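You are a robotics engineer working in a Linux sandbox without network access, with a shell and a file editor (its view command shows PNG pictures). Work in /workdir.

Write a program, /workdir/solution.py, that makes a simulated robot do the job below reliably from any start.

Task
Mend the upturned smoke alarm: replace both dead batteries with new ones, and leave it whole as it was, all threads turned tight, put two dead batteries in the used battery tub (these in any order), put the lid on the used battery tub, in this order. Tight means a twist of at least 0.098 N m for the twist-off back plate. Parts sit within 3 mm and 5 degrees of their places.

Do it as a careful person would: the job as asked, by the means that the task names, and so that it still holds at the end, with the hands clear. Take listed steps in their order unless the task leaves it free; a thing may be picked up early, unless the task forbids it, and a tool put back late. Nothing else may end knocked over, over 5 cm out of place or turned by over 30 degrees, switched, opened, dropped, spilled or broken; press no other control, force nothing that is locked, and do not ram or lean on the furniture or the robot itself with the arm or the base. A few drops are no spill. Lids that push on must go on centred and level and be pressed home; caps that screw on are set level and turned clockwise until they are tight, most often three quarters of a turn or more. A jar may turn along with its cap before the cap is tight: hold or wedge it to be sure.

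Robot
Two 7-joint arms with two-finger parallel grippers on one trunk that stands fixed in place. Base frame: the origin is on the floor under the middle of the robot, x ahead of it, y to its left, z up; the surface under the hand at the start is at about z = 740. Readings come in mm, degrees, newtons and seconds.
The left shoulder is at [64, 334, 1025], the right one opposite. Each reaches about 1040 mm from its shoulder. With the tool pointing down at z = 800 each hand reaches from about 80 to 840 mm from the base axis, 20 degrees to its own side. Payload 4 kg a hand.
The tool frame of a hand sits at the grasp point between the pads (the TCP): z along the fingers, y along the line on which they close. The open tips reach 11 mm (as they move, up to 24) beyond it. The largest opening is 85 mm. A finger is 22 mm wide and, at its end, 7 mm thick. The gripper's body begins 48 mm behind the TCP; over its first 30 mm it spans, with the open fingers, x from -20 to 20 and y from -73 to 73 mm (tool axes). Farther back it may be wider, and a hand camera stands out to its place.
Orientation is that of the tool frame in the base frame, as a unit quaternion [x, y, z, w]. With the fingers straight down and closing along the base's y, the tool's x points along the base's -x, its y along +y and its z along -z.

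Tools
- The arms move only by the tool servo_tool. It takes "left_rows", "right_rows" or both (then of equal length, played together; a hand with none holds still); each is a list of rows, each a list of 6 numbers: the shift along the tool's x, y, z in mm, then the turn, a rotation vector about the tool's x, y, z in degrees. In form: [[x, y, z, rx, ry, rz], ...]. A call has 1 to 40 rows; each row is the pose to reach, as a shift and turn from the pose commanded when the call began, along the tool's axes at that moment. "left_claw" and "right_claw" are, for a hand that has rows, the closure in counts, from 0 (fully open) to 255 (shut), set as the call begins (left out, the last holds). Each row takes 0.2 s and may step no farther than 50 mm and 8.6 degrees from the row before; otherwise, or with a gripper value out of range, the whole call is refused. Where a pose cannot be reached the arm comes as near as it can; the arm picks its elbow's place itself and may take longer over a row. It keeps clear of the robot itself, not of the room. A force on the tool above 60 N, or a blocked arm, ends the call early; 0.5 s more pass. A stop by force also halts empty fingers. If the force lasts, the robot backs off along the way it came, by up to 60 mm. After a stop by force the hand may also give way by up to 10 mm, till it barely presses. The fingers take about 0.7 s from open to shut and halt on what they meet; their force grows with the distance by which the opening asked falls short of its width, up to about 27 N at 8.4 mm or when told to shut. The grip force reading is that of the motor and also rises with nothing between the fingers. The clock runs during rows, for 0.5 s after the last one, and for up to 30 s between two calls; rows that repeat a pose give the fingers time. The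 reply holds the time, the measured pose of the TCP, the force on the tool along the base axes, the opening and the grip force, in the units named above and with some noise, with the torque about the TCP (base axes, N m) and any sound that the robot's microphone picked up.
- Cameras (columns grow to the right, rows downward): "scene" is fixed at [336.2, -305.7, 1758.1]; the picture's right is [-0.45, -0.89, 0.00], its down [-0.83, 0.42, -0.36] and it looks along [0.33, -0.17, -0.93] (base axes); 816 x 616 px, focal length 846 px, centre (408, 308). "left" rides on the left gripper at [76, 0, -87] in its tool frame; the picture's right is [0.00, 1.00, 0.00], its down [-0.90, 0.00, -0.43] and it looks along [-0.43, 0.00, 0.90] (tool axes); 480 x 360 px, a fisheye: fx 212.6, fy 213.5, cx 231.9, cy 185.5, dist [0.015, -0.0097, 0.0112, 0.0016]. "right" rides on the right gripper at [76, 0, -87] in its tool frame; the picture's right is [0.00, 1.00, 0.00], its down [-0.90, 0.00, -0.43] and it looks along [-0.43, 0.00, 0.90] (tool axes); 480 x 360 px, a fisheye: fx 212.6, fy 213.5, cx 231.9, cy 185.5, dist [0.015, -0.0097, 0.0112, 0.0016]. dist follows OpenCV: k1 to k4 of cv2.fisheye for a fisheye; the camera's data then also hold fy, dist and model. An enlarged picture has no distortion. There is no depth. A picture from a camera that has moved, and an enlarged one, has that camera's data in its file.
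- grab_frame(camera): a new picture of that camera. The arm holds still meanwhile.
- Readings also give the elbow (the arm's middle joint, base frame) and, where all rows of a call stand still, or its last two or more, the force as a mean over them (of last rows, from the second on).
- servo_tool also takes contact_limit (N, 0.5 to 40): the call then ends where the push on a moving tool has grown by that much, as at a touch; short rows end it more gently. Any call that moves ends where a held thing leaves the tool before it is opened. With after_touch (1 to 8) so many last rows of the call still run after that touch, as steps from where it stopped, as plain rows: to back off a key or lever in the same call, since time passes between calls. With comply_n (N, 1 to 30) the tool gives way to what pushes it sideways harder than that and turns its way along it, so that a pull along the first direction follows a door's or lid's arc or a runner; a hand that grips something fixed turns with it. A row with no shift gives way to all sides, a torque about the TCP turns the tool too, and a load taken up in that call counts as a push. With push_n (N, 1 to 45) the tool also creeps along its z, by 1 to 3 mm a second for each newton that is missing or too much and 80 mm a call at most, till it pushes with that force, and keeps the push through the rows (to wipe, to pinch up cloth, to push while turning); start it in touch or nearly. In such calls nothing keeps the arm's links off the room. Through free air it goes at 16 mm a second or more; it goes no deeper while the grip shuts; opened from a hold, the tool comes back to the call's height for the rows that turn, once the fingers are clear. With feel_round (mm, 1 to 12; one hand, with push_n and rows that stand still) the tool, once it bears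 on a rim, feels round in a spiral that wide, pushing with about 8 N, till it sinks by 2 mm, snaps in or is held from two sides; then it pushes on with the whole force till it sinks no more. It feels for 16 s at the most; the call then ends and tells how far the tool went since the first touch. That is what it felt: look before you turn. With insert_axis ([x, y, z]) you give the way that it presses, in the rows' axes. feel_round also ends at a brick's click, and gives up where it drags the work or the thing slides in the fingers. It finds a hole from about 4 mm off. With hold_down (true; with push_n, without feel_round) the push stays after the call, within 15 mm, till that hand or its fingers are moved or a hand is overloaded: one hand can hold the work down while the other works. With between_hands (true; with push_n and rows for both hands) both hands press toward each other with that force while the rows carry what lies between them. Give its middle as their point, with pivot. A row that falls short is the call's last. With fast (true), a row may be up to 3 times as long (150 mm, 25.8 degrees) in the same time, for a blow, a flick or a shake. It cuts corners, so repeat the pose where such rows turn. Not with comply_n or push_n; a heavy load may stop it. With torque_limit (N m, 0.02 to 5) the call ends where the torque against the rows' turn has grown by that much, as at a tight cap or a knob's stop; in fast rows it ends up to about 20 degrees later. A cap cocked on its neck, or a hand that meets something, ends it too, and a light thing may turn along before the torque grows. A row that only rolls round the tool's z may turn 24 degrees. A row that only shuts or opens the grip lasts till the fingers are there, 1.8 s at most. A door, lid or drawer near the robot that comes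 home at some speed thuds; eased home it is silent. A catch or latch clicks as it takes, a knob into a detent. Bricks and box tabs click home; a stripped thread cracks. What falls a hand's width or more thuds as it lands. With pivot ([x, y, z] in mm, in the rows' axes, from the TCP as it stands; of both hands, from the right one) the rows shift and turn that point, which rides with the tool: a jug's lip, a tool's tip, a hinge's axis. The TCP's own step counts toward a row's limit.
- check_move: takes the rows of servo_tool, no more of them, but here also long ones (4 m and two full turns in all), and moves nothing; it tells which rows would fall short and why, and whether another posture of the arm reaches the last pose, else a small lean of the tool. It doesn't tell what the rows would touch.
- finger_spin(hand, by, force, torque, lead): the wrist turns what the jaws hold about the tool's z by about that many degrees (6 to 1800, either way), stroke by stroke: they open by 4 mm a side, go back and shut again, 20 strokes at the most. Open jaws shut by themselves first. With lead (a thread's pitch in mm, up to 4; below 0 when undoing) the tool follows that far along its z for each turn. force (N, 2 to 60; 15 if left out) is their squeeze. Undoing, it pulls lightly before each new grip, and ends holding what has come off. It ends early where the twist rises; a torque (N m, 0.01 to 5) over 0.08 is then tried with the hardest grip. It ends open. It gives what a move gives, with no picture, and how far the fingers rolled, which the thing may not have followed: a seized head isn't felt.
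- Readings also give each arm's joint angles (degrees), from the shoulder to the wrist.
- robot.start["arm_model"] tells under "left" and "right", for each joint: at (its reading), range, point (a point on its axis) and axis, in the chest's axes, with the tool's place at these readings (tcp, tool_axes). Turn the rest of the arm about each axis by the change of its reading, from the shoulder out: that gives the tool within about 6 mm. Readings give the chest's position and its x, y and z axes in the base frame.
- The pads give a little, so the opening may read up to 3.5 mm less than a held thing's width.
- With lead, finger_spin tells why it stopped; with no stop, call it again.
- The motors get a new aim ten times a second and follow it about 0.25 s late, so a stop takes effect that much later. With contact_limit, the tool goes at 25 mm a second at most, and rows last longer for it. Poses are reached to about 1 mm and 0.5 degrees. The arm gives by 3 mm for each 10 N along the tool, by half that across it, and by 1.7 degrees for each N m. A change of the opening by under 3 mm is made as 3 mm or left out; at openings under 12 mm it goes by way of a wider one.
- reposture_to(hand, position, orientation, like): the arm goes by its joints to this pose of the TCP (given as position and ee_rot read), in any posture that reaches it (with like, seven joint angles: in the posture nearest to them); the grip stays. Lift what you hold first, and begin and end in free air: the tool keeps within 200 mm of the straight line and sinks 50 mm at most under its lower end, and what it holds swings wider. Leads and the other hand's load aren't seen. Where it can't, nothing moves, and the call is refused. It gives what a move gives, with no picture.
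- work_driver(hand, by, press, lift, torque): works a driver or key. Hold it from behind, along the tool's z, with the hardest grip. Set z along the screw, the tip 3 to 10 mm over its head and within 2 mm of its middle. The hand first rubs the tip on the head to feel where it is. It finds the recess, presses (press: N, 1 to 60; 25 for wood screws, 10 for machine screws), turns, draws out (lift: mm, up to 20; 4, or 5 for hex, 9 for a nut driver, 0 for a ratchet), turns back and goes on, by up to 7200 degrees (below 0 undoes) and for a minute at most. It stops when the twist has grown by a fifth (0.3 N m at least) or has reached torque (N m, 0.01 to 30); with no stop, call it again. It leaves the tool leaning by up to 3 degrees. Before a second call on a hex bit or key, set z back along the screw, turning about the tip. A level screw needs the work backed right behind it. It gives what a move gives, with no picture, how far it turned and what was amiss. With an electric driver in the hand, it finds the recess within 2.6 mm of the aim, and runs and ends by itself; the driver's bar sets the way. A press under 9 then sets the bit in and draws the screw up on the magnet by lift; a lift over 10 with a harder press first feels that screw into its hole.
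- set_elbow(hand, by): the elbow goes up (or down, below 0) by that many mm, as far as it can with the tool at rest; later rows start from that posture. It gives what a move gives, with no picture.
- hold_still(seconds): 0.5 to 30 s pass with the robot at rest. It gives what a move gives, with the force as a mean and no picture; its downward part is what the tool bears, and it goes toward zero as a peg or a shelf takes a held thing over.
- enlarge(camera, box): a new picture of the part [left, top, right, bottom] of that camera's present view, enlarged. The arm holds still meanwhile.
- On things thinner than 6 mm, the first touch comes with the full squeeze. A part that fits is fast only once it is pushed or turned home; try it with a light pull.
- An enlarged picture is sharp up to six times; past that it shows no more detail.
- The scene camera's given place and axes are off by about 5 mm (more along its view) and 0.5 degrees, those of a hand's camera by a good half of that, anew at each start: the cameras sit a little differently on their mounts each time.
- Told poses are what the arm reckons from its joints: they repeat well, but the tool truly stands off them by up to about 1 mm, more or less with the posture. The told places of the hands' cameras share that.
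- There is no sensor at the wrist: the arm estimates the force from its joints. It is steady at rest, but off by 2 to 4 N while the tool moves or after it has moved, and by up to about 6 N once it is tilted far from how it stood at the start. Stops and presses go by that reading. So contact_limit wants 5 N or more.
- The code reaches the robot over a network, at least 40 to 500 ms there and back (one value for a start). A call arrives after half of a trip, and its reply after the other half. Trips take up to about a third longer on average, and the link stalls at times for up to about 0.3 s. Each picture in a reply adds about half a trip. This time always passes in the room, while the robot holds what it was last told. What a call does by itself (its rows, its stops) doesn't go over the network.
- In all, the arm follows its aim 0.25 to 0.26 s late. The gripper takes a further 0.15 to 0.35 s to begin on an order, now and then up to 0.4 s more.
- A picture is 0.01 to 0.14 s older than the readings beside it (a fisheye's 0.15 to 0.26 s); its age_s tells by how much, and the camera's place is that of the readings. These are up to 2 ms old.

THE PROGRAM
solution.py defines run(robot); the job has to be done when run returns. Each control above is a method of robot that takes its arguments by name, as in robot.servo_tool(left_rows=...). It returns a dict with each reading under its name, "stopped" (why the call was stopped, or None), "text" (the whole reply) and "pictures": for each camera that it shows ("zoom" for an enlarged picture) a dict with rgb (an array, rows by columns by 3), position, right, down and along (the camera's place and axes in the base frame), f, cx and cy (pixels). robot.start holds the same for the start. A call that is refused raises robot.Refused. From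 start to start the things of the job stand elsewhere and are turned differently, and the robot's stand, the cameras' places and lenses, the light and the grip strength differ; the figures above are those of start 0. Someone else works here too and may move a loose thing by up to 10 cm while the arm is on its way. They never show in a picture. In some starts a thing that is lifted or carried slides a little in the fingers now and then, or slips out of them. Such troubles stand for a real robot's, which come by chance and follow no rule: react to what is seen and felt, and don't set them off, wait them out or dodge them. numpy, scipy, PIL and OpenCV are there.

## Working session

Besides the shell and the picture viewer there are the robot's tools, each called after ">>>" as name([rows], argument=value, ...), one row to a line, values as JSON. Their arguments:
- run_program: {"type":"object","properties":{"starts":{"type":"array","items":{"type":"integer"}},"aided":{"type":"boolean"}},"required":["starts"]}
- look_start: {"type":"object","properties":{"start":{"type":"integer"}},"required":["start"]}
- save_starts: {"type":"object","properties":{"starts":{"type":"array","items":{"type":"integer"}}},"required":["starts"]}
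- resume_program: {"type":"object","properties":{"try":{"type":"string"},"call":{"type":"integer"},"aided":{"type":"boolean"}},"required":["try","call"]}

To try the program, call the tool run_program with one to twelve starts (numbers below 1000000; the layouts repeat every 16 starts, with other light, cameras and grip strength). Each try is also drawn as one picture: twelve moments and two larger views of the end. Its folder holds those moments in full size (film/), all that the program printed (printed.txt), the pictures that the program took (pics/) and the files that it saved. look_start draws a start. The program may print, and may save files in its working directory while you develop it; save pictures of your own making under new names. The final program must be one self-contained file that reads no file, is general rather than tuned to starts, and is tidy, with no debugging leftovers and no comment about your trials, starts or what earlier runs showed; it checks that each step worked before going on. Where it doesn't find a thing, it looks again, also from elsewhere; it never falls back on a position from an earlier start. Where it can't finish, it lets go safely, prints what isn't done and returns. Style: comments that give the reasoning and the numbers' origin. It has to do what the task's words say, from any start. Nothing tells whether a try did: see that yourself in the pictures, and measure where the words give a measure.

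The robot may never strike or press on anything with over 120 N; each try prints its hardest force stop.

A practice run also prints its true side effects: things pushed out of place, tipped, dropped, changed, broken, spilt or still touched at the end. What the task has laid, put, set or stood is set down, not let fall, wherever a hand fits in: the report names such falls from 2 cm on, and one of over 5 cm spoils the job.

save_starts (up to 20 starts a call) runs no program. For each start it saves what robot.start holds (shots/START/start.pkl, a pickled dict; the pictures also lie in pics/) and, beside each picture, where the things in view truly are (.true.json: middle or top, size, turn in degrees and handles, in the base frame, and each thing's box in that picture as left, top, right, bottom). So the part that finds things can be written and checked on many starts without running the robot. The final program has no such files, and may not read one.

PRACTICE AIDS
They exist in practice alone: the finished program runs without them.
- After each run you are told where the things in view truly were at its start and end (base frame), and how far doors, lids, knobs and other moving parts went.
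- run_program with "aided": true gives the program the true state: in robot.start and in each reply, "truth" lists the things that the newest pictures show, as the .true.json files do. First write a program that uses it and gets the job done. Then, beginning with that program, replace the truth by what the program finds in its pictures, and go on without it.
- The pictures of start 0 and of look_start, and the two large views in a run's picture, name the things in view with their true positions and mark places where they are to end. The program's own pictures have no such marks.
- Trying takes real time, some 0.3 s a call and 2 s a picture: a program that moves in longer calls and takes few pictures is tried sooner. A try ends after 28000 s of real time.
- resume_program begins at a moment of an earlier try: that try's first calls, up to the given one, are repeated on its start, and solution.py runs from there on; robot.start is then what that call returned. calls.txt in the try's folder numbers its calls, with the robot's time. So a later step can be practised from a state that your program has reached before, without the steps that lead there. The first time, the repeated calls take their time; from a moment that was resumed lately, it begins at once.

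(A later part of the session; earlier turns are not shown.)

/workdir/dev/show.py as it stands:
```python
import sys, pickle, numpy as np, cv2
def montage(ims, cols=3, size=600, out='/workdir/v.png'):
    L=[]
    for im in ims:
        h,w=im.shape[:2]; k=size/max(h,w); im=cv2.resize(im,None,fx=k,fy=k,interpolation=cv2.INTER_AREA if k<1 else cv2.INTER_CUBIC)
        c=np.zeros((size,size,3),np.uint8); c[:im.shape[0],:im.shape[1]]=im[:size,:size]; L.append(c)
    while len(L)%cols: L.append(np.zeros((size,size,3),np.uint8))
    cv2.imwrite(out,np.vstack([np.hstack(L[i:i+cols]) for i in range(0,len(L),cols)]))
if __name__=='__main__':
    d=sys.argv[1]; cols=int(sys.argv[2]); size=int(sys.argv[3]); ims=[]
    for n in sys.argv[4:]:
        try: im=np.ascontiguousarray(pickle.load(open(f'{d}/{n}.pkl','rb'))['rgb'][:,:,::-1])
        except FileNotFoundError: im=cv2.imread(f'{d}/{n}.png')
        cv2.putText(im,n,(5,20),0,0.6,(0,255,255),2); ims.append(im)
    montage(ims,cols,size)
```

```bash
cd /workdir && cat src/c_arm.py
```

```text
# ---------------------------------------------------------------------------- the arms
# Hands are planned in an upright frame: the tool's frame turned half round its y, so that z runs
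# from the fingers to the wrist. The camera then sits 76 mm out on the hand's -x side.

FLIP = np.diag([-1.0, 1.0, -1.0])
LEFT_SHOULDER = np.array([64.0, 334.0, 1025.0])
RIGHT_SHOULDER = LEFT_SHOULDER * [1, -1, 1]
MID_YAW = 152.0  # the middle of the yaws that the wrist can take over the table


def tip(opening):
    """How far the fingertips reach past the TCP: they swing on links 57.5 mm long."""
    return np.sqrt(57.5 ** 2 - (opening / 2 - 5.5) ** 2) - 33.0


def handy_turn(*poses):
    """0 or 180: the turn of the hand against a thing that suits the wrist best at all its poses."""
    return min((0, 180), key=lambda spin: max(abs(wrap(pose.yaw + spin - MID_YAW)) for pose in poses))


def within_reach(hand, below=0.0):
    """Leans the right hand toward its shoulder, about a point below the TCP, as far as needed.

    By the arm model the wrist's centre lies 310 mm behind the TCP and reaches about 725 mm.
    """
    pivot = hand.raised(-below).p
    step = Pose(pivot, turn(0.5 * unit(np.cross(UP, RIGHT_SHOULDER - pivot)))) * Pose(-pivot)
    for _ in range(50):
        if np.linalg.norm(hand.raised(310).p - RIGHT_SHOULDER) > 720:
            hand = step * hand
    return hand


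class Arm:
    """One arm, moved by poses in the base frame.

    Rows count from the pose last commanded, which is never told: aim is the estimate of it.
    """

    def __init__(self, robot, side):
        self.robot, self.side, self.reply = robot, side, robot.start
        self.aim = self.pose
        self.width = 0.0  # of what the jaws hold
        self.heard = ""

    def read(self, name):
        return np.array(self.reply[f"{self.side}_{name}"], float)

    @property
    def pose(self):
        return Pose(self.read("position"), Rotation.from_quat(self.read("ee_rot")).as_matrix() @ FLIP)

    def play(self, poses, opening=None, **options):
        """One call of servo_tool. Gives whether it ran to its end."""
        steps = [self.aim.inverse() * pose for pose in poses]
        options[f"{self.side}_rows"] = [np.r_[FLIP @ s.p, FLIP @ turn_vector(s.R)].tolist() for s in steps]
        if opening is not None:  # 0 counts are 85.4 mm, and each count shuts by 0.337 mm
            options[f"{self.side}_claw"] = int(np.clip(round((85.4 - opening) / 0.337), 0, 255)) if opening else 255
        self.reply = self.robot.servo_tool(**options)
        self.heard += " ".join(line for line in self.reply["text"].splitlines() if "heard" in line)
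        stopped = self.reply["stopped"] or ""
        self.aim = self.pose if stopped or "push_n" in options else poses[-1]
        if self.width and ("left the tool" in stopped or self.read("opening") < self.width - 4):
            self.width = 0.0
            raise Trouble("it slipped out of the fingers")
        if stopped and not options.keys() & {"contact_limit", "push_n"}:
            raise Trouble(stopped)
        return not stopped

    def move(self, goal, step, opening=None, **options):
        """A straight move in rows of step mm and 8 degrees, then two rows of rest.

        The yaw changes on the side that the wrist can go. Gives whether it got there.
        """
        start = self.aim
        shift, lean = goal.p - start.p, goal.lean - start.lean
        swing = wrap(goal.yaw - MID_YAW) - wrap(start.yaw - MID_YAW)
        count = int(max(np.linalg.norm(shift) / step, (abs(swing) + np.linalg.norm(lean)) / 8)) + 1
        poses = [flat(start.p + t * shift, start.yaw + t * swing).moved(twist=start.lean + t * lean)
                 for t in np.minimum(np.arange(1, count + 3) / count, 1)]
        # 20 rows keep each call's turn under 180 degrees
        return all(self.play(poses[i:i + 20], opening, **options) for i in range(0, len(poses), 20))

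    def go(self, goal, opening=None, step=40.0):
        """A move through free air. What it misses by corrects the aim, and so the next move."""
        for _ in range(3):
            self.move(goal, min(step, 30.0) if self.width else step, opening)
            miss, twist = self.pose.p - goal.p, turn_vector(self.pose.R @ goal.R.T)
            if np.linalg.norm(miss) < 2 and np.linalg.norm(twist) < 1.5:
                self.aim = goal.moved(miss / 2, twist / 2)  # half of a small miss is friction's chance
                return
            self.aim = self.pose
            if np.linalg.norm(self.read("ft_force")) > 12:  # twice what the estimate may be off
                break
        raise Trouble(f"the {self.side} hand doesn't get to {np.round(goal.p)}")

    def feel(self, goal, enough):
        """Goes slowly toward goal till it touches; gives how far short it stands, along its z.

        The force estimate can fake a touch, so one that is more than enough short is tried again.
        """
        for again in (False, True):
            if again:
                self.move(self.aim.raised(3), 3.0)
            self.move(goal, 3.0, contact_limit=6)
            short = (goal.inverse() * self.pose).p[2]
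            if short <= enough:
                break
        return short

    def shut(self, width):
        """Grips a thing of that width; the pads' give makes it read up to 3.5 mm less."""
        self.play([self.aim], 0)
        if not width - 3.5 < self.read("opening") < width + 2.5:
            raise Trouble(f"the jaws met {self.read('opening'):.0f} mm instead of {width:.0f}")
        self.width = width

    def release(self, opening):
        """Takes all push off the thing and opens."""
        self.width = 0.0
        self.move(self.pose, 5.0)
        self.play([self.aim], opening)
        self.play([self.aim] * 2)


# ---------------------------------------------------------------------------- finding things

class Eye:
    """The right hand's camera, and the ways of finding things with it."""

    AREA = np.array([[330.0, -720.0], [790.0, -150.0]])  # where the right hand can work on the table

    def __init__(self, robot, arm):
        self.robot, self.arm = robot, arm
        self.lens = robot.start["pictures"]["right"]
        self.on_hand = arm.pose.inverse() * camera_pose(self.lens)
        self.mount, self.cast = np.zeros(6), np.zeros(3)
        self.table = 740.0  # as the task tells it, till it has been felt
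        self.overview = []
        self.last = {}  # where each shape was last known to be

    @property
    def clear(self):
        """The TCP's height for travel: fingers and load pass 25 mm over the closed alarm."""
        return self.table + 110

    def rise(self):
        if self.arm.aim.p[2] < self.clear - 5:
            self.arm.go(within_reach(self.arm.aim.at_height(self.clear)), step=20.0)

    def travel(self, goal, opening=None):
        """Up to the clear height or higher, across, and from there down to goal."""
        self.rise()
        self.arm.go(within_reach(goal.at_height(max(goal.p[2], self.clear))), opening)
        if goal.p[2] < self.clear:
            self.arm.go(goal)

    def look(self, centre, half):
        """An enlarged picture that reaches half mm to each side of centre."""
        q = (self.arm.pose * self.on_hand).inverse().at(centre)
        f, off_axis = self.lens["f"], np.hypot(q[0], q[1]) + 1e-6
        middle = [self.lens["cx"], self.lens["cy"]] + f * np.arctan2(off_axis, q[2]) * q[:2] / off_axis
        size, frame = f * np.arctan(half / np.linalg.norm(q)), np.array(self.lens["rgb"].shape[1::-1])
        box = np.r_[np.clip(middle - size, 0, frame - 60), np.clip(middle + size, 60, frame)]
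        reply = self.robot.enlarge(camera="right", box=[int(side) for side in box])
        return View(reply["pictures"]["zoom"], self.arm.pose, self.mount, self.cast)

    def look_down(self, pose, half):
        """A picture from over pose, the hand so far aside that neither fingers nor load hide it."""
        place = np.r_[np.clip(pose.p[:2], *self.AREA), self.clear]
        self.travel(flat(place, pose.yaw + handy_turn(pose)) * Pose([90, 0, 0]))
        return self.look(pose.p, half)

    def survey(self, shift):
        """Six pictures from 350 mm up that cover the area; shift varies where they are taken."""
        self.overview = []
        for y in (-620 + shift, -450 + shift, -280 + shift):
            self.travel(flat([600 - shift / 2, y + 76, self.table + 260], 90))
            for x in (470, 730):
                centre = np.array([x, y + 30, self.table])
                self.overview.append((self.look(centre, 200), centre))
        colours = np.concatenate([view.log[::8, ::8].reshape(-1, 3) for view, _ in self.overview])
        self.cast[:] = np.median(colours - colours[:, 1:2], axis=0)  # most of it all is table

    def leads(self, shape, wanted):
        """The three likeliest places of shape in the survey's pictures."""
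        hits = [(score, pose) for view, centre in self.overview for floor in shape.floors[::2]
                for score, pose in search(view, shape, centre + (floor + shape.rest) * UP, 135, 1.5, 3)
                if score > shape.sure - 0.15 and wanted(pose) and view.shows(shape, pose)]
        leads = []
        for _, pose in sorted(hits, key=lambda hit: -hit[0]):
            if all(apart(pose, lead) > 40 for lead in leads):
                leads.append(pose)
        return leads[:3]

    def guesses(self, shape, wanted):
        """Where to look: where it was, round about there, then wherever new surveys suggest."""
        first = [self.last[shape]] if shape in self.last else self.leads(shape, wanted)
        yield from first
        for near in first[:1]:
            yield from (near.moved(turn(angle * UP) @ [85, 0, 0]) for angle in range(0, 360, 60))
        for shift in (0, 85):
            self.survey(shift)
            yield from self.leads(shape, wanted)

    def inspect(self, shape, guess, wanted):
        """Searches round guess, moving over a likely hit for a square look. Gives view and pose."""
        for _ in range(3):
            view = self.look_down(guess, shape.radius + 60)
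            hits = [(0.0, guess)]
            for z in sorted(self.table + shape.rest + np.array(shape.floors), key=lambda z: abs(z - guess.p[2])):
                hits += [(score, pose) for score, pose in search(view, shape, guess.at_height(z).p, 65, 1.3, 4)
                         if wanted(pose) and view.shows(shape, pose)]
                score, pose = max(hits, key=lambda hit: hit[0])
                if score > shape.sure + 0.1:
                    break
            if score < shape.sure - 0.2:
                return None
            if apart(pose, guess) < 12 and abs(wrap(pose.yaw - guess.yaw, 180)) < 20:
                return (view, pose) if score > shape.sure else None
            guess = pose
        return None

    def sight(self, shape, wanted=lambda pose: True):
        """Finds a thing and measures it in one picture from above. Gives view and pose."""
        for guess in self.guesses(shape, wanted):
            found = self.inspect(shape, guess, wanted)
            if found:
                view, pose = found
                pose = fit([view], shape, pose, [3, 3, 0, 0, 0, 3])[0]
                self.last[shape] = max(pose, pose.spun(180), key=lambda pose: shape.front(view, pose))
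                return view, self.last[shape]
        raise Trouble(f"the {shape.name} is nowhere to be seen")

    def locate(self, shape, opening, wanted=lambda pose: True, goal=None):
        """Finds a thing, hovers over it as for a grip, and measures its height and tilt too.

        The picture from above gives the line of sight, the one from the hover how far along it
        the thing lies. goal is where it is to go, which bears on the turn of the hand.
        """
        above, pose = self.sight(shape, wanted)
        self.travel(flat(pose.p, pose.yaw + handy_turn(pose, goal or pose)).at_height(self.clear), opening)
        near = self.look(pose.p, shape.radius + 25)
        line = pose.p - above.camera().p
        heights = self.table + shape.rest + np.arange(0, 60, 2.5)
        score, found = max((search(near, shape, pose.p + line * (z - pose.p[2]) / line[2], 2)[0] for z in heights),
                           key=lambda hit: hit[0])
        pose, agreement = fit([above, near], shape, flat(found.p, pose.yaw), [3, 3, 3, *shape.tilt, 3])
        if agreement < 0.55:
            raise Trouble(f"two pictures of the {shape.name} don't agree")
        self.last[shape] = pose
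        return pose

    def calibrate(self, plate):
        """Finds the camera's error on its mount, from pictures of the plate all round and higher up.

        Turning the hand swings the error round the true place; so it gives that place too.
        """
        views, hits = [], []
        for yaw, height in ((15, 0), (105, 0), (195, 0), (285, 0), (150, 75)):
            self.travel(flat(plate.p, yaw).at_height(self.clear + height), 85)
            views.append(self.look(plate.p, 65))
            hits.append(search(views[-1], PLATE, plate.p, 20)[0][1].p)
        centre = np.mean(hits[:4], axis=0)
        self.mount[:3] += np.mean([(centre - hit) @ view.hand.R for view, hit in zip(views[:4], hits)], axis=0)
        # The task puts a hand camera's error at about 3 mm and 0.3 degrees.
        plate, agreement = fit(views, PLATE, flat(centre, plate.yaw), [3, 3, 0, 0, 0, 3],
                               (3.0, 3.0, 1.5, 0.8), [3, 3, 3, 0.4, 0.4, 0.4])
        if agreement < 0.7:
            self.mount[:] = 0
            raise Trouble("the pictures of the plate don't agree")
        self.last[PLATE] = plate
        return plate

    def free_spot(self, near, avoid):
        """A bare place on the table for a thing and the fingers, close to near and 60 mm from avoid."""
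        spots = [near.moved(turn(angle * UP) @ [radius, 0, 0]).at_height(self.table)
                 for radius in range(140, 340, 25) for angle in sorted(range(0, 360, 15), key=lambda a: abs(a - 180))]
        for spot in spots:
            inside = np.all(spot.p[:2] > self.AREA[0] + 50) and np.all(spot.p[:2] < self.AREA[1] - 50)
            view = min(self.overview, key=lambda station: np.linalg.norm(station[1] - spot.p))[0]
            if inside and all(apart(spot, other) > 60 for other in avoid) and view.plain(spot.p, 72, 0.03):
                if self.look_down(spot, 100).plain(spot.p, 60, 0.07):  # from close by, shadows reach 0.04
                    return spot
                avoid = avoid + [spot]
        raise Trouble("there is no bare place on the table")
```

```bash
cd /workdir && cat src/d_job.py
```

```text
# ---------------------------------------------------------------------------- the job

# width: between the jaws. depth: how far the tips go below the thing's origin, leaving about
# 1.5 mm to what it lies on. wide: the opening to come down with.
Grip = namedtuple("Grip", "width depth wide")
GRIPS = {PLATE: Grip(54.0, 2.4, 63.0), LID: Grip(58.0, 9.0, 72.0),
         NEW_CELL: Grip(14.0, 5.0, 26.0), DEAD_CELL: Grip(14.0, 5.0, 26.0)}

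PLATE_SEAT = 3.7  # the plate's top face over the deck's squares
ENTRY = 30.0  # the plate goes on and off this far to the left of locked: the slots' length
BAY_SIDES = (-14.5, 14.5)  # the cells' axes in the deck's frame; they lie 8.6 mm below the squares
TUB_FLOOR = -32.0  # from the rim
LID_HOME = 2.5  # the closed lid's top over the rim


class Job:
    def __init__(self, robot):
        self.right, self.left = Arm(robot, "right"), Arm(robot, "left")
        self.eye = Eye(robot, self.right)
        self.load, self.held = None, None  # the shape last gripped, and its pose in the hand
        self.locked = None  # the plate's pose on the whole alarm
        self.deck = None
        self.left_out = False
        self.spot, self.bad_spots = None, []
        self.binned = 0
        self.filled = []  # the bays in which a new cell has snapped in
        self.tight = self.lid_snapped = False

    def steps(self):
        """Each step is a name, an attempt that starts from whatever state it finds, and a check."""
        return [
            ("find and measure the alarm", self.measure_up, lambda: self.locked is not None),
            ("take the back plate off", self.take_plate_off, self.plate_is_off),
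            ("put the first dead battery in the tub", self.bin_dead_cell, lambda: self.count_binned() >= 1),
            ("put the second dead battery in the tub", self.bin_dead_cell, lambda: self.count_binned() >= 2),
            ("fit the first new battery", lambda: self.fill_bay(0), lambda: self.bay_is_filled(0)),
            ("fit the second new battery", lambda: self.fill_bay(1), lambda: self.bay_is_filled(1)),
            ("set the back plate on", self.seat_plate, self.plate_is_seated),
            ("twist the back plate tight", self.lock_plate, self.plate_is_locked),
            ("put the lid on the tub", self.close_tub, self.tub_is_closed)]

    def insist(self, name, attempt, check):
        """Tries a step till its check passes. Gives whether it did."""
        for count in range(7):
            for action in (attempt, check):
                try:
                    if action is attempt:
                        if self.holding and count % 3 == 2:  # twice no luck with this grip: take a new one
                            self.lay_aside()
                        attempt()
                    elif not self.holding and check():
                        return True
                except (Trouble, self.right.robot.Refused) as trouble:
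                    print(f"While trying to {name}: {trouble}")
                    self.withdraw()
        return False

    def withdraw(self):
        """Brings both hands clear, noting where a thing that is no longer held was lost."""
        if self.held is not None and not self.holding:
            self.eye.last[self.load], self.held = self.right.pose * self.held, None
        for action in (self.eye.rise, self.let_alarm_go):
            try:
                action()
            except (Trouble, self.right.robot.Refused) as trouble:
                print(f"While drawing back: {trouble}")

    def finish(self):
        """Sets down whatever is still held, and leaves the hands well clear."""
        try:
            if self.holding:
                self.lay_aside()
            self.eye.travel(self.right.aim.at_height(self.eye.clear + 80))
        except (Trouble, self.right.robot.Refused) as trouble:
            print(f"While letting go: {trouble}")

    # ------------------------------------------------------------------------ handling

    @property
    def holding(self):
        return self.right.width > 0

    def grip(self, shape, pose, goal=None, wide=None, lean=(0, 0, 0)):
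        """Comes down over a thing and shuts the jaws on it."""
        grip = GRIPS[shape]
        wide = wide or grip.wide
        if pose.tilt < 3:  # within the measurement's error of level
            pose = flat(pose.p, pose.yaw)
        spin, below = handy_turn(pose, goal or pose), tip(grip.width) - grip.depth
        hand = within_reach(pose.spun(spin).moved(twist=lean).raised(below), below)
        self.eye.travel(hand.raised(18), wide)
        if self.right.feel(hand, 2.0) > 3.5:
            raise Trouble(f"the fingers don't get down beside the {shape.name}")
        try:
            self.right.shut(grip.width)
        except Trouble:
            self.right.release(wide)
            raise
        # The jaws centre the thing and square it; only its place in their plane and its pitch stay.
        held = self.right.pose.inverse() * pose
        self.load, self.held = shape, flat(held.p * [1, 0, 1], spin).moved(twist=held.lean * [0, 1, 0])

    def see_load(self):
        """Measures how the load sits in the fingers, as it may have slid. Gives the view."""
        hand = self.right.pose
        view = self.eye.look((hand * self.held).p, 70)
        fits = [fit([view], self.load, hand * self.held.moved([x, 0, z]), [3, 0.2, 2, 0.2, 3, 0.2])
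                for x, z in ((0, 0), (0, -4), (-5, 0), (5, 0))]
        pose, agreement = max(fits, key=lambda result: result[1])
        if agreement < 0.45:
            raise Trouble(f"the {self.load.name} doesn't sit as it should in the fingers")
        self.held = hand.inverse() * pose
        return view

    def hand_for(self, target):
        """The hand's pose that brings the load to target."""
        return within_reach(target * self.held.inverse(), -self.held.p[2])

    def either_way(self, target):
        """Of a target that may as well be half turned, the version that suits the wrist."""
        return target.spun(handy_turn(target * self.held.inverse()))

    def lower(self, target, enough):
        """Lowers the load till it bears; gives how far over target it stands."""
        self.right.feel(self.hand_for(target).raised(-8), 8 + enough)
        return self.over(target)

    def over(self, target):
        return (self.right.pose * self.held).p[2] - target.p[2]

    def press(self):
        """Presses the load down till it snaps home, with 25 N at most. Gives whether it did."""
        for _ in range(18):  # the arm gives about 1.5 mm for 2 N
            if "snap" in self.right.heard or self.right.read("ft_force")[2] > 25:
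                break
            self.right.move(self.right.aim.raised(-1.5), 2.0)
        return "snap" in self.right.heard

    def put_down(self, opening=None):
        """Lets the load go where it stands, and rises."""
        self.eye.last[self.load], self.held = self.right.pose * self.held, None
        self.right.release(opening or GRIPS[self.load].wide)
        self.right.go(self.right.aim.raised(20), step=10.0)
        self.eye.rise()

    def lay_aside(self):
        """Lays the load on a bare place of the table."""
        spot, self.spot = self.spot or self.eye.free_spot(self.locked, self.bad_spots), None
        target = self.either_way(spot.raised(self.load.rest))
        self.eye.travel(self.hand_for(target).raised(25))
        if self.lower(target, 4) > 7:
            self.bad_spots.append(spot)
            raise Trouble("something lies at the place chosen")
        self.put_down()

    # ------------------------------------------------------------------------ the left hand

    def park_left(self):
        """Out of the right arm's way and its camera's view, already turned toward the work."""
        self.left.go(flat([376, 100, 1040], 130), 0)

    def hold_alarm(self):
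        """The alarm lies loose in its cradle and weighs less than a cell's clip holds.

        So the shut left fingers press on its rim, leaning 60 degrees to pass under the right hand.
        """
        toward = unit((LEFT_SHOULDER - self.deck.p) * [1, 1, 0])
        rim = flat(self.deck.p + 50 * toward + 2.9 * UP, np.degrees(np.arctan2(toward[1], toward[0])))
        touch = (rim * Pose([0, 0, 0], turn([0, 60, 0]))).raised(tip(0))
        self.left_out = True
        self.left.go(touch.raised(50))
        self.left.go(touch.raised(10))
        if not 2 < self.left.feel(touch.raised(-10), 14) < 14:
            raise Trouble("the left fingers don't meet the alarm's rim")
        self.left.play([self.left.aim] * 5, push_n=20, hold_down=True)

    def let_alarm_go(self):
        if self.left_out:
            self.left.go(self.left.aim.raised(50), step=20.0)
            self.left_out = False
            self.park_left()

    # ------------------------------------------------------------------------ opening the alarm

    def measure_up(self):
        """Finds the alarm, feels the height of its plate, and calibrates the camera on it."""
        self.park_left()
        if not self.eye.overview:
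            self.eye.survey(0)
        plate = self.eye.sight(PLATE)[1]
        height = DECK.rest + PLATE_SEAT
        # 18 mm from the middle the shut fingers miss both the middle hole and the ribs.
        hand = (plate.spun(handy_turn(plate)) * Pose([18, 0, 0])).at_height(self.eye.table + height + tip(0))
        self.eye.travel(hand.raised(18), 0)
        if not 5 < self.right.feel(hand.raised(-15), 18) < 30:
            raise Trouble("the plate isn't felt where it is seen")
        top = self.right.pose.p[2] - tip(0)
        self.eye.table = top - height
        self.locked = self.eye.calibrate(plate.at_height(top))

    def on_seat(self, plate):
        """Whether the plate lies right down on the alarm, at whatever turn."""
        return apart(plate, self.locked) < 4 and abs(plate.p[2] - self.locked.p[2]) < 2 and plate.tilt < 3

    def twist(self, way, free, most, torque):
        """Turns the held plate on its seat, way 1 to the left, till the twist has grown by torque.

        free and most are the turns from locked up to which it goes in long and then in short
        steps. Gives the turn from locked at which it met that twist, or None.
        """
        before, axis = self.right.read("ft_torque")[2], self.locked.yaw + self.held.yaw
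        while True:
            angle = wrap(self.right.aim.yaw - axis)
            if way * (angle - most) >= 0:
                return None
            self.right.move(self.right.aim.spun(way * np.clip(way * (free - angle), 1, 7)), 5.0)
            if way * (before - self.right.read("ft_torque")[2]) > torque and (way < 0 or angle > 10):
                return wrap(self.right.pose.yaw - axis)

    def take_plate_off(self):
        if not self.holding:
            self.spot = self.eye.free_spot(self.locked, self.bad_spots)
            plate = self.eye.locate(PLATE, GRIPS[PLATE].wide, goal=self.locked)
            self.grip(PLATE, plate, self.locked)
            if self.on_seat(plate):
                self.undo_plate()
        self.lay_aside()

    def undo_plate(self):
        """Turns the plate to the slots' end and lifts it a little, watching that the alarm stays."""
        try:
            self.twist(1, ENTRY - 2, ENTRY + 7, 0.35)
            self.right.move(self.right.pose.spun(-1.0), 5.0)  # so that the studs don't bind
            self.right.move(self.right.aim.raised(7), 2.0)
            deck = self.locked.raised(-PLATE_SEAT)
            view = self.eye.look(deck.p, 75)
            stays, follows = (fit([view], DECK.rim, deck.raised(z), [1.5, 1.5, 1, 0, 0, 0])[1] for z in (0, 6))
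            if follows > stays:
                self.right.move(self.right.aim.raised(-7), 2.0)
                raise Trouble("the alarm comes up with its plate")
        except Trouble:
            if self.holding:
                self.put_down()
            raise

    def plate_is_off(self):
        """The deck's squares show, and the plate lies clear of the alarm."""
        if apart(self.eye.sight(PLATE)[1], self.locked) < 110:
            return False
        self.eye.last[DECK] = self.locked.raised(-PLATE_SEAT)
        self.see_deck()
        return True

    # ------------------------------------------------------------------------ the cells

    def see_deck(self):
        view, self.deck = self.eye.sight(DECK)
        return view

    def follow_deck(self, view):
        """The alarm has play in its cradle: corrects its pose from a close, partly hidden view."""
        deck, agreement = fit([view], DECK, self.deck, [2, 2, 0, 0, 0, 2])
        if agreement < 0.3:
            raise Trouble("the alarm isn't where it was")
        self.deck = deck

    def bay(self, index):
        """The pose of a cell in that bay, its plus end to the red mark."""
        return self.deck * Pose([0.5, BAY_SIDES[index], -8.6])

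    def bay_lean(self, index):
        """The hand leans 3 degrees toward the middle, so that its outer finger clears the rim."""
        return 3.0 * np.sign(BAY_SIDES[index]) * self.deck.R[:, 0]

    def bay_of(self, cell):
        """The bay that a cell lies in, or None."""
        for index in (0, 1):
            if apart(cell, self.bay(index)) < 5 and abs(wrap(cell.yaw - self.deck.yaw, 180)) < 8:
                return index
        return None

    def take_cell(self, shape, cell, goal=None):
        """Picks a cell up; if it lies in a bay, pulls it out while the left hand holds the alarm."""
        index = self.bay_of(cell)
        if index is None:
            self.grip(shape, cell, goal)
            return
        spin = 180 * round(wrap(cell.yaw - self.deck.yaw) / 180)
        # 17.5 mm open, the 7 mm fingers fit into the 15 mm between the cells.
        self.eye.travel(self.deck.spun(spin + handy_turn(cell, goal or cell)).at_height(self.eye.clear), 17.5)
        self.hold_alarm()
        self.follow_deck(self.eye.look(self.deck.p, 65))
        self.grip(shape, self.bay(index).spun(spin), goal, 17.5, self.bay_lean(index))
        self.right.move(self.right.aim.moved(12 * UP), 1.5)
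        if self.over(self.bay(index)) < 9:
            self.put_down(17.5)
            raise Trouble("the cell doesn't come out of its clip")
        self.eye.rise()
        self.let_alarm_go()

    def bin_dead_cell(self):
        if not self.holding:
            tub = self.eye.sight(TUB)[1]
            view = self.see_deck()
            full = [index for index in (0, 1) if view.shows(DEAD_CELL, self.bay(index))]
            if len(full) + self.binned >= 2:
                self.take_cell(DEAD_CELL, self.bay(full[0]))
            else:  # one was dropped on its way
                self.take_cell(DEAD_CELL, self.eye.locate(
                    DEAD_CELL, GRIPS[DEAD_CELL].wide, lambda cell: apart(cell, tub) > 30 and self.bay_of(cell) not in full))
        # The tub takes the fingers only along its middle. There the second cell comes to bear
        # on the first, and rolls off it when let go.
        tub = self.eye.sight(TUB)[1]
        target = self.either_way(tub.raised(TUB_FLOOR + DEAD_CELL.rest))
        self.eye.travel(self.hand_for(target).raised(45))
        if not -3 < self.lower(target, 16) < 18:
            raise Trouble("the cell doesn't come to the tub's floor")
        self.put_down(16.0)

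    def count_binned(self):
        """Counts by the brown area on the tub's floor: a sleeve shows about 600 square mm of it."""
        view, tub = self.eye.sight(TUB)
        area = view.share(DEAD_CELL.hues, tub.raised(TUB_FLOOR + DEAD_CELL.rest), (42, 23)) * 84 * 46
        self.binned = round(area / 600)
        return self.binned

    def fill_bay(self, index):
        if not self.holding:
            cell = self.eye.locate(NEW_CELL, GRIPS[NEW_CELL].wide,
                                   lambda cell: self.bay_of(cell) not in self.filled, self.bay(index))
            self.take_cell(NEW_CELL, cell, self.bay(index))
        self.eye.travel(self.hand_for(self.bay(index).moved(twist=self.bay_lean(index)).raised(20)))
        self.follow_deck(self.see_load())
        target = self.bay(index).moved(twist=self.bay_lean(index))
        self.right.go(self.hand_for(target.raised(16)))
        self.right.heard = ""
        if self.lower(target, 3) > 6 or not self.press():
            raise Trouble("the cell doesn't snap into its bay")
        self.put_down(17.0)
        self.filled.append(index)
        del self.eye.last[NEW_CELL]

    def bay_is_filled(self, index):
        """It has snapped in, and lies there with its plus end to the red mark."""
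        if index not in self.filled:
            return False
        view, bay = self.see_deck(), self.bay(index)
        if view.shows(NEW_CELL, bay) and NEW_CELL.front(view, bay) > NEW_CELL.front(view, bay.spun(180)):
            return True
        self.filled.remove(index)
        self.eye.last[NEW_CELL] = bay
        return False

    # ------------------------------------------------------------------------ closing up

    def seat(self):
        """The plate's locked pose on the alarm as that lies now, the same way round as before."""
        return self.deck.spun(180 * round(wrap(self.locked.yaw - self.deck.yaw) / 180)).raised(PLATE_SEAT)

    def seat_plate(self):
        if not self.holding:
            plate = self.eye.locate(PLATE, GRIPS[PLATE].wide, goal=self.seat().spun(ENTRY))
            self.grip(PLATE, plate, self.seat().spun(ENTRY))
        self.eye.travel(self.hand_for(self.seat().spun(ENTRY).raised(12)))
        # Plate and rim in one picture: the camera's remaining error drops out of their offset.
        self.deck = fit([self.see_load()], DECK.rim, self.deck, [1, 1, 0, 0, 0, 0])[0]
        target = self.seat().spun(ENTRY)
        self.right.go(self.hand_for(target.raised(7)))
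        if self.lower(target, 2) > 2:  # it rests on the studs or the guides, which stand 4 mm high
            self.right.play([self.right.aim] * 3, push_n=10, feel_round=3)
            self.see_load()
            if self.over(target) > 2:
                raise Trouble("the plate doesn't drop over the studs")
        self.put_down()

    def plate_is_seated(self):
        plate = self.eye.locate(PLATE, GRIPS[PLATE].wide)
        return self.on_seat(plate) and -5 < wrap(plate.yaw - self.locked.yaw) < ENTRY + 8

    def lock_plate(self):
        """Twists to 0.45 N m: the 0.098 asked, with room for twice the torque estimate's error."""
        self.tight = False
        if not self.plate_is_seated():
            self.seat_plate()
            return
        self.grip(PLATE, self.eye.last[PLATE], self.locked)
        try:
            self.tight = self.twist(-1, 2, -12, 0.45) is not None
        finally:
            if self.holding:
                self.put_down()

    def plate_is_locked(self):
        return (self.tight and self.plate_is_seated()
                and abs(wrap(self.eye.last[PLATE].yaw - self.locked.yaw)) < 4.5)

    def close_tub(self):
        if not self.holding:
            self.grip(LID, self.eye.locate(LID, GRIPS[LID].wide))
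        target = self.either_way(self.eye.sight(TUB)[1].raised(LID_HOME))
        self.eye.travel(self.hand_for(target.raised(20)))
        self.see_load()
        self.right.go(self.hand_for(target.raised(13)))
        self.right.heard = ""
        # On the rim instead of round it, the lid stands 8 mm high.
        if not -3 < self.lower(target, 3) < 4.5 or not self.press():
            raise Trouble("the lid doesn't snap on")
        self.lid_snapped = True
        self.put_down()

    def tub_is_closed(self):
        if not self.lid_snapped:
            return False
        lid = self.eye.locate(LID, GRIPS[LID].wide)
        return abs(lid.p[2] - self.eye.table - TUB.rest - LID_HOME) < 2.5 and lid.tilt < 3


def run(robot):
    job = Job(robot)
    steps = job.steps()
    while steps and job.insist(*steps[0]):
        steps.pop(0)
    job.finish()
    print("Not done: " + "; ".join(step[0] for step in steps) if steps else "The job is done.")
```

```bash
cd /workdir && cat dev/wrap.py dev/off.py dev/v.py /tmp/t8.py; ls runs shots
```

```text
# ======================================================================== DEV ONLY
import pickle as _pk, time as _tm, traceback as _tb
np.set_printoptions(suppress=True, precision=1, linewidth=220)
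_L = open('log.txt', 'w'); _S = dict(truth=[], n=0, views=[], t0=_tm.time())
def _log(*a): print(*a, file=_L, flush=True)
def _P(p): return '%s y%.1f l%s' % (p.p, p.yaw, p.lean[:2]) if isinstance(p, Pose) else ('%.2f' % p if isinstance(p, float) else ('' if isinstance(p, View) else (p.name if isinstance(p, Shape) else ('(' + ' '.join(_P(x) for x in p) + ')' if isinstance(p, tuple) else ('' if callable(p) else str(p))))))
_N = {'back plate': 'twist-off', 'open alarm': 'upturned', 'rim': 'upturned', 'tub': 'used battery tub', 'lid': 'green tub lid', 'new battery': 'fresh', 'dead battery': 'dead batt'}
def _T(shape, pose):
    c = [t for t in _S['truth'] or [] if _N[shape.name] in t['name'] and 'centre' in t]
    if not c: return ''
    t = min(c, key=lambda t: np.linalg.norm(pose.p - t['centre']))
    return ' TRUE d=%s dy=%.1f tilt %s' % (pose.p - t['centre'], wrap(pose.yaw - t['yaw']), t['tilt'])
class _R:
    def __init__(s, r): s.r = r; s.start = r.start; s.Refused = r.Refused
    def __getattr__(s, n):
        def f(**k):
            r = getattr(s.r, n)(**k); _S['n'] += 1
            if n == 'enlarge': _S['truth'] = r.get('truth'); _S['pic'] = r['pictures']['zoom']
            else:
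                h = 'left' if 'left_rows' in k else 'right'
                o = {a: b for a, b in k.items() if 'rows' not in a}
                _log('      #%d t%.0f %s' % (_S['n'], r['clock'], h[0]), np.array(r[h + '_position']), 'y%.1f' % Pose([0, 0, 0], Rotation.from_quat(r[h + '_ee_rot']).as_matrix() @ FLIP).yaw, 'F', np.array(r[h + '_ft_force']), 'Tz', r[h + '_ft_torque'][2], 'op', r[h + '_opening'], o or '', (r['stopped'] or '')[17:70], ' '.join(l for l in r['text'].splitlines() if 'heard' in l))
            return r
        return f
def _wrap(owner, name):
    g = getattr(owner, name)
    def f(self, *a, **k):
        _log('>', name, *[_P(x) for x in a])
        try: r = g(self, *a, **k)
        except Trouble as e: _log('< ', name, 'TROUBLE', e); raise
        if r is not None: _log('< ', name, _P(r))
        if name in ('see_load', 'grip'): _log('   held', _P(self.held), _T(self.load, self.right.pose * self.held))
        if name == 'measure_up': _log('   table', round(self.eye.table, 2), 'mount', np.round(self.eye.mount, 2).tolist())
        return r
    setattr(owner, name, f)
for _n in 'measure_up take_plate_off undo_plate plate_is_off bin_dead_cell count_binned fill_bay bay_is_filled seat_plate plate_is_seated lock_plate plate_is_locked close_tub tub_is_closed grip see_load lower press put_down lay_aside hold_alarm twist take_cell withdraw'.split(): _wrap(Job, _n)
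for _n in 'survey inspect locate free_spot'.split(): _wrap(Eye, _n)
_wrap(Arm, 'feel')
_fit = fit
def fit(views, shape, pose, *a, **k):
    r = _fit(views, shape, pose, *a, **k); _log('    fit', shape.name, len(views), _P(r[0]), 'q%.2f' % r[1], _T(shape, r[0])); return r
_look = Eye.look
def _lk(self, *a):
    v = _look(self, *a); p = _S['pic']; i = len(_S['views'])
    _S['views'].append(dict(p, rgb=cv2.imencode('.jpg', np.ascontiguousarray(p['rgb'][:, :, ::-1]), [1, 97, cv2.IMWRITE_JPEG_SAMPLING_FACTOR, cv2.IMWRITE_JPEG_SAMPLING_FACTOR_444])[1], tcp=v.hand.p, R=v.hand.R, mount=v.mount, cast=v.cast, truth=_S['truth']))
    _log('      #%d view %d' % (_S['n'], i)); return v
Eye.look = _lk
_share = View.share
def _sh(self, hues, pose, half):
    r = _share(self, hues, pose, half)
    if half == (42, 23): _log('    area', round(r * 84 * 46))
    return r
View.share = _sh
_run = run
def run(robot):
    try: _run(_R(robot))
    except Exception: _log(_tb.format_exc()); print(_tb.format_exc()[-600:])
    finally:
        _pk.dump(_S['views'], open('views.pkl', 'wb')); _log('END calls', _S['n'], 'views', len(_S['views']), 'real', round(_tm.time() - _S['t0']))
import sys, glob, pickle, time, json
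exec(open('/workdir/src/a_geometry.py').read()); exec(open('/workdir/src/b_vision.py').read())
np.set_printoptions(suppress=True, precision=2, linewidth=200)
sys.path.insert(0,'/workdir/dev')
from show import montage
def D(s): return glob.glob(f'/workdir/runs/01[67]_start{s}')[0]
def load(f): return pickle.load(open(f,'rb'))
def V(f, mount, cast=np.zeros(3)):
    p=load(f); v=View(p, Pose(p['tcp'],p['R']), mount, cast); v.truth=p['truth']; v.rgb=p['rgb']; return v
def true(s,name): return [t for t in load(D(s)+'/truth.pkl') if t['name']==name]
def draw(v, shape, pose, k=2):
    im=cv2.resize(np.ascontiguousarray(v.rgb[:,:,::-1]),None,fx=k,fy=k,interpolation=cv2.INTER_CUBIC)
    e=shape.edges(pose.inverse().at(v.camera().p))
    for u in v.project(pose.at(e[:,0])): cv2.circle(im,tuple(int(x) for x in np.round(((u+0.5)*k-0.5)*8)),8,(0,255,255),-1,cv2.LINE_AA,3)
    return im
def VS(run):
    out=[]
    for p in load(glob.glob(f'/workdir/runs/{run}*/views.pkl')[0]):
        p['rgb']=cv2.imdecode(p['rgb'],1)[:,:,::-1]; v=View(p,Pose(p['tcp'],p['R']),p['mount'],p['cast']); v.truth=p['truth']; v.rgb=p['rgb']; out.append(v)
    return out
exec(open('/workdir/dev/off.py').read())
vs=VS(sys.argv[1]); ims=[]
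for a in sys.argv[4:]:
    im=np.ascontiguousarray(vs[int(a)].rgb[:,:,::-1]); cv2.putText(im,a,(5,20),0,0.6,(0,255,255),2); ims.append(im)
montage(ims,int(sys.argv[2]),int(sys.argv[3]))
exec(open('dev/off.py').read())
for run,idx in (('019_start33',[6,7,8,9,10,11,13,14]),):
    vs=VS(run); vs=[vs[i] for i in idx]; m=vs[0].mount; m0=m.copy(); P0=PLATE.points.copy()
    for k in (0.985,0.99,0.995,1,1.005,1.01):
        m[:]=m0; PLATE.points=P0.copy(); PLATE.points[:,0]*=k
        p,q=fit(vs,PLATE,flat([650.7,-419.7,795.9],-90.2),[3,3,0,0,0,3],(3,1.5,.8,.8),[3,3,3,.4,.4,.4])
        r=[]
        for v in vs:
            pts,pix,ac,tr=measure_edges(v,PLATE,p,.8); r+=list(np.sum((pix-v.project(p.at(pts)))*ac,axis=1))
        print(k,p.p,round(q,3),'rms',round(float(np.sqrt(np.mean(np.minimum(np.square(r),.36)))),3),m,[ (fit([v],PLATE,p,[3,3,0,0,0,3],(1.5,.8))[0].p-p.p)[1].round(2) for v in vs])
runs:
002_start0
003_start0
004_start0
005_start6
006_start0
007_start0
008_start0
009_start0
010_start0
011_start0
012_start0
013_start0
014_start0
015_start0
016_start32
016_start33
016_start34
016_start35
016_start36
016_start37
016_start38
016_start39
017_start40
017_start41
017_start42
017_start43
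017_start44
017_start45
017_start46
017_start47
018_start33
019_start33

shots:
0
1
10
11
12
13
14
15
2
3
4
5
6
7
8
9
```

```bash
cd /workdir && sed -i 's/for k in (0.985,0.99,0.995,1,1.005,1.01)/for k in (0.965,0.97,0.975,0.98,0.985,0.99)/' /tmp/t8.py && python3 /tmp/t8.py; grep -n "view\|^>" runs/019_start33/log.txt | head -90 | cut -c1-110 | paste - - - | cut -c1-200; cat shots/1/pics/*scene*.true.json | head -c 3000
```

```text
0.965 [ 650.73 -419.5   795.9 ] 0.746 rms 0.359 [ 0.82  0.27 -4.25 -0.31  0.32  0.23] [np.float64(0.4), np.float64(-0.07), np.float64(-0.51), np.float64(-0.04), np.float64(-0.03), np.float64(-0.19), np.float64(0.36), np.float64(-0.44)]
0.97 [ 650.74 -419.57  795.9 ] 0.834 rms 0.317 [ 0.58  0.24 -3.97 -0.31  0.28  0.23] [np.float64(0.42), np.float64(0.01), np.float64(-0.44), np.float64(-0.01), np.float64(-0.02), np.float64(-0.15), np.float64(0.28), np.float64(-0.37)]
0.975 [ 650.74 -419.61  795.9 ] 0.909 rms 0.26 [ 0.25  0.25 -3.7  -0.31  0.22  0.22] [np.float64(0.28), np.float64(0.06), np.float64(-0.36), np.float64(0.03), np.float64(-0.04), np.float64(-0.08), np.float64(0.12), np.float64(-0.28)]
0.98 [ 650.76 -419.66  795.9 ] 0.956 rms 0.204 [ 0.07  0.13 -3.36 -0.27  0.21  0.22] [np.float64(0.16), np.float64(0.14), np.float64(-0.23), np.float64(0.09), np.float64(-0.05), np.float64(-0.03), np.float64(0.02), np.float64(-0.15)]
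0.985 [ 650.74 -419.71  795.9 ] 0.965 rms 0.183 [-0.17  0.07 -3.06 -0.24  0.17  0.22] [np.float64(0.06), np.float64(0.22), np.float64(-0.14), np.float64(0.1), np.float64(-0.07), np.float64(-0.02), np.float64(-0.07), np.float64(-0.05)]
0.99 [ 650.73 -419.76  795.9 ] 0.944 rms 0.21 [-0.47  0.   -2.79 -0.2   0.12  0.22] [np.float64(-0.05), np.float64(0.31), np.float64(-0.06), np.float64(0.12), np.float64(-0.05), np.float64(0.01), np.float64(-0.14), np.float64(0.04)]
1:> measure_up	3:> survey 0	5:      #3 view 0
6:      #4 view 1	8:      #6 view 2	9:      #7 view 3
11:      #9 view 4	12:      #10 view 5	13:> inspect back plate [ 652.  -417.   789.8] y88.5 l[0. 0.] 
15:      #12 view 6	20:> feel [ 650.2 -401.3  804.5] y89.9 l[0. 0.] 18	25:      #18 view 7
27:      #20 view 8	29:      #22 view 9	31:      #24 view 10
33:      #26 view 11	36:> take_plate_off	37:> free_spot [ 650.7 -419.7  795.9] y-90.2 l[0. 0.] []
39:      #28 view 12	41:> locate back plate 63.00	42:> inspect back plate [ 650.7 -419.7  795.9] y-90.2 l[0. 0.] 
44:      #30 view 13	48:      #32 view 14	51:> grip back plate [ 650.6 -420.3  796.9] y-90.5 l[-0.4  0. ] [ 650.7 -419.7  795.9] y-90.2 l[0. 0.]
54:> feel [ 650.6 -420.3  814.8] y89.5 l[0. 0.] 2.00	59:> undo_plate	60:> twist 1 28.00 37.00 0.35
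77:      #53 view 15	80:> lay_aside	84:> lower [ 510.7 -419.7  744.4] y-90.2 l[0. 0.] 4
85:> feel [ 510.7 -420.3  754.2] y89.8 l[-0.  0.] 12	89:> put_down	95:> plate_is_off
96:> inspect back plate [ 510.5 -419.8  746. ] y-90.2 l[0.  0.2] 	98:      #64 view 16	101:> inspect open alarm [ 650.7 -419.7  792.2] y-90.2 l[0. 0.] 
103:      #66 view 17	107:> bin_dead_cell	108:> inspect tub [ 573.5 -245.5  776. ] y61.8 l[0. 0.] 
111:      #69 view 18	114:> inspect open alarm [ 650.2 -420.9  792.2] y-88.7 l[0. 0.] 	117:      #72 view 19
120:> take_cell dead battery [ 635.8 -421.6  783.6] y-88.8 l[0. 0.]	122:> hold_alarm	125:> feel [ 612.1 -371.5  802.2] y127.8 l[-47.4 -36.8] 14
129:      #78 view 20	131:> grip dead battery [ 636.8 -422.4  783.6] y-89.5 l[0. 0.] None 17.50 [-0.  3. -0.]	134:> feel [ 637.8 -422.4  803. ] y90.5 l[-0.  3.] 2.00
145:> inspect tub [ 573.9 -245.1  776.6] y63.0 l[0. 0.] 	147:      #90 view 21	152:> lower [ 572.5 -246.1  751.6] y-117.3 l[0. 0.] 16
153:> feel [ 572.5 -246.   763.1] y62.7 l[ 0.1 -0. ] 24	157:> put_down 16.00	163:> count_binned
164:> inspect tub [ 572.5 -246.1  776.6] y62.7 l[0. 0.] 	166:      #100 view 22	171:> bin_dead_cell
172:> inspect tub [ 572.5 -246.2  776.6] y62.7 l[0. 0.] 	174:      #102 view 23	177:> inspect open alarm [ 650.3 -420.8  792.2] y-88.8 l[0. 0.] 
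179:      #104 view 24	182:> take_cell dead battery [ 665.2 -421.8  783.6] y-89.6 l[0. 0.]	184:> hold_alarm
187:> feel [ 612.5 -372.2  802.2] y127.8 l[-47.4 -36.8] 14	191:      #110 view 25	193:> grip dead battery [ 665.8 -422.1  783.6] y-89.7 l[0. 0.] None 17.50 [ 0. -3.  0.]
196:> feel [ 664.8 -422.1  803. ] y90.3 l[ 0. -3.] 2.00	208:> inspect tub [ 572.5 -246.1  776.6] y62.7 l[0. 0.] 	210:      #123 view 26
215:> lower [ 572.5 -245.9  751.6] y-117.2 l[0. 0.] 16	216:> feel [ 572.7 -245.6  762.9] y62.8 l[-0.2  0.1] 24	220:> put_down 16.00
226:> count_binned	227:> inspect tub [ 572.5 -245.9  776.6] y62.8 l[0. 0.] 	229:      #133 view 27
234:> bin_dead_cell	235:> inspect tub [ 572.4 -246.   776.6] y62.7 l[0. 0.] 	237:      #135 view 28
240:> inspect open alarm [ 650.7 -421.5  792.2] y-89.6 l[0. 0.] 	242:      #137 view 29	245:> locate dead battery 26.00 
246:> inspect dead battery [ 573.8 -246.5  765.3] y-117.5 l[-0.3 -0.1] 	248:      #139 view 30	249:> inspect dead battery [ 658.8 -246.5  765.3] y-117.5 l[-0.3 -0.1] 
251:      #141 view 31	252:> inspect dead battery [ 616.3 -172.9  765.3] y-117.5 l[-0.3 -0.1] 	254:      #143 view 32
255:> inspect dead battery [ 531.3 -172.9  765.3] y-117.5 l[-0.3 -0.1] 	257:      #145 view 33	258:> inspect dead battery [ 488.8 -246.5  765.3] y-117.5 l[-0.3 -0.1] 
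{"time_s": 0.0, "things": [{"name": "fresh battery", "centre": [583.0, -548.0, 751.0], "size": [50.0, 14.0, 14.0], "yaw": -97.0, "tilt": 0, "foot_top_z": [744.0, 758.0], "box": [506, 482, 545, 531]}, {"name": "fresh battery", "centre": [631.0, -555.0, 751.0], "size": [50.0, 14.0, 14.0], "yaw": 83.0, "tilt": 0, "foot_top_z": [744.0, 758.0], "box": [547, 462, 586, 510]}, {"name": "twist-off back plate", "centre": [650.0, -420.0, 795.0], "size": [91.0, 54.0, 8.0], "yaw": -90.0, "tilt": 0, "foot_top_z": [791.0, 799.0], "box": [457, 323, 542, 399]}, {"name": "dead battery", "centre": [665.0, -421.0, 783.0], "size": [50.0, 14.0, 14.0], "yaw": -90.0, "tilt": 0, "foot_top_z": [776.0, 790.0], "box": [495, 353, 509, 365]}, {"name": "used battery tub", "top": [573.0, -245.0, 744.0], "size": [82.0, 44.0], "yaw": -117.0}, {"name": "used battery tub", "centre": [573.0, -245.0, 758.0], "size": [90.0, 52.0, 36.0], "yaw": -117.0, "tilt": 0, "foot_top_z": [740.0, 776.0], "box": [323, 265, 368, 300]}, {"name": "yellow terminal plug", "centre": [546.0, -93.0, 756.0], "size": [24.0, 13.0, 21.0], "yaw": -90.0, "tilt": 0, "foot_top_z": [746.0, 767.0]}, {"name": "orange terminal plug", "centre": [546.0, -41.0, 756.0], "size": [24.0, 13.0, 21.0], "yaw": -90.0, "tilt": 0, "foot_top_z": [746.0, 767.0]}, {"name": "red fuse carrier", "centre": [604.0, -93.0, 756.0], "size": [24.0, 10.0, 20.0], "yaw": -90.0, "tilt": 0, "foot_top_z": [746.0, 766.0]}, {"name": "red fuse carrier", "centre": [604.0, -41.0, 756.0], "size": [24.0, 10.0, 20.0], "yaw": -90.0, "tilt": 0, "foot_top_z": [746.0, 766.0]}, {"name": "white terminal plug", "centre": [546.0, 11.0, 756.0], "size": [24.0, 13.0, 21.0], "yaw": -90.0, "tilt": 0, "foot_top_z": [746.0, 767.0]}, {"name": "grey relay", "centre": [604.0, 11.0, 758.0], "size":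 [15.0, 20.0, 24.0], "yaw": -90.0, "tilt": 0, "foot_top_z": [746.0, 770.0]}, {"name": "wing nut", "centre": [662.0, -93.0, 755.0], "size": [36.0, 15.0, 18.0], "yaw": -90.0, "tilt": 0, "foot_top_z": [746.0, 764.0]}, {"name": "brass thumb nut", "centre": [662.0, -41.0, 753.0], "size": [20.0, 20.0, 14.0], "yaw": -90.0, "tilt": 0, "foot_top_z": [746.0, 760.0]}, {"name": "blue terminal plug", "centre": [546.0, 63.0, 756.0], "size": [24.0, 13.0, 21.0], "yaw": -90.0, "tilt": 0, "foot_top_z": [746.0, 767.0]}, {"name": "dark parts holder", "centre": [645.0, -15.0, 748.0], "size": [216.0, 270.0, 16.0], "yaw": -90.0, "tilt": 0, "foot_top_z": [740.0, 756.0], "box": [229, 99, 429, 259]}]}
```

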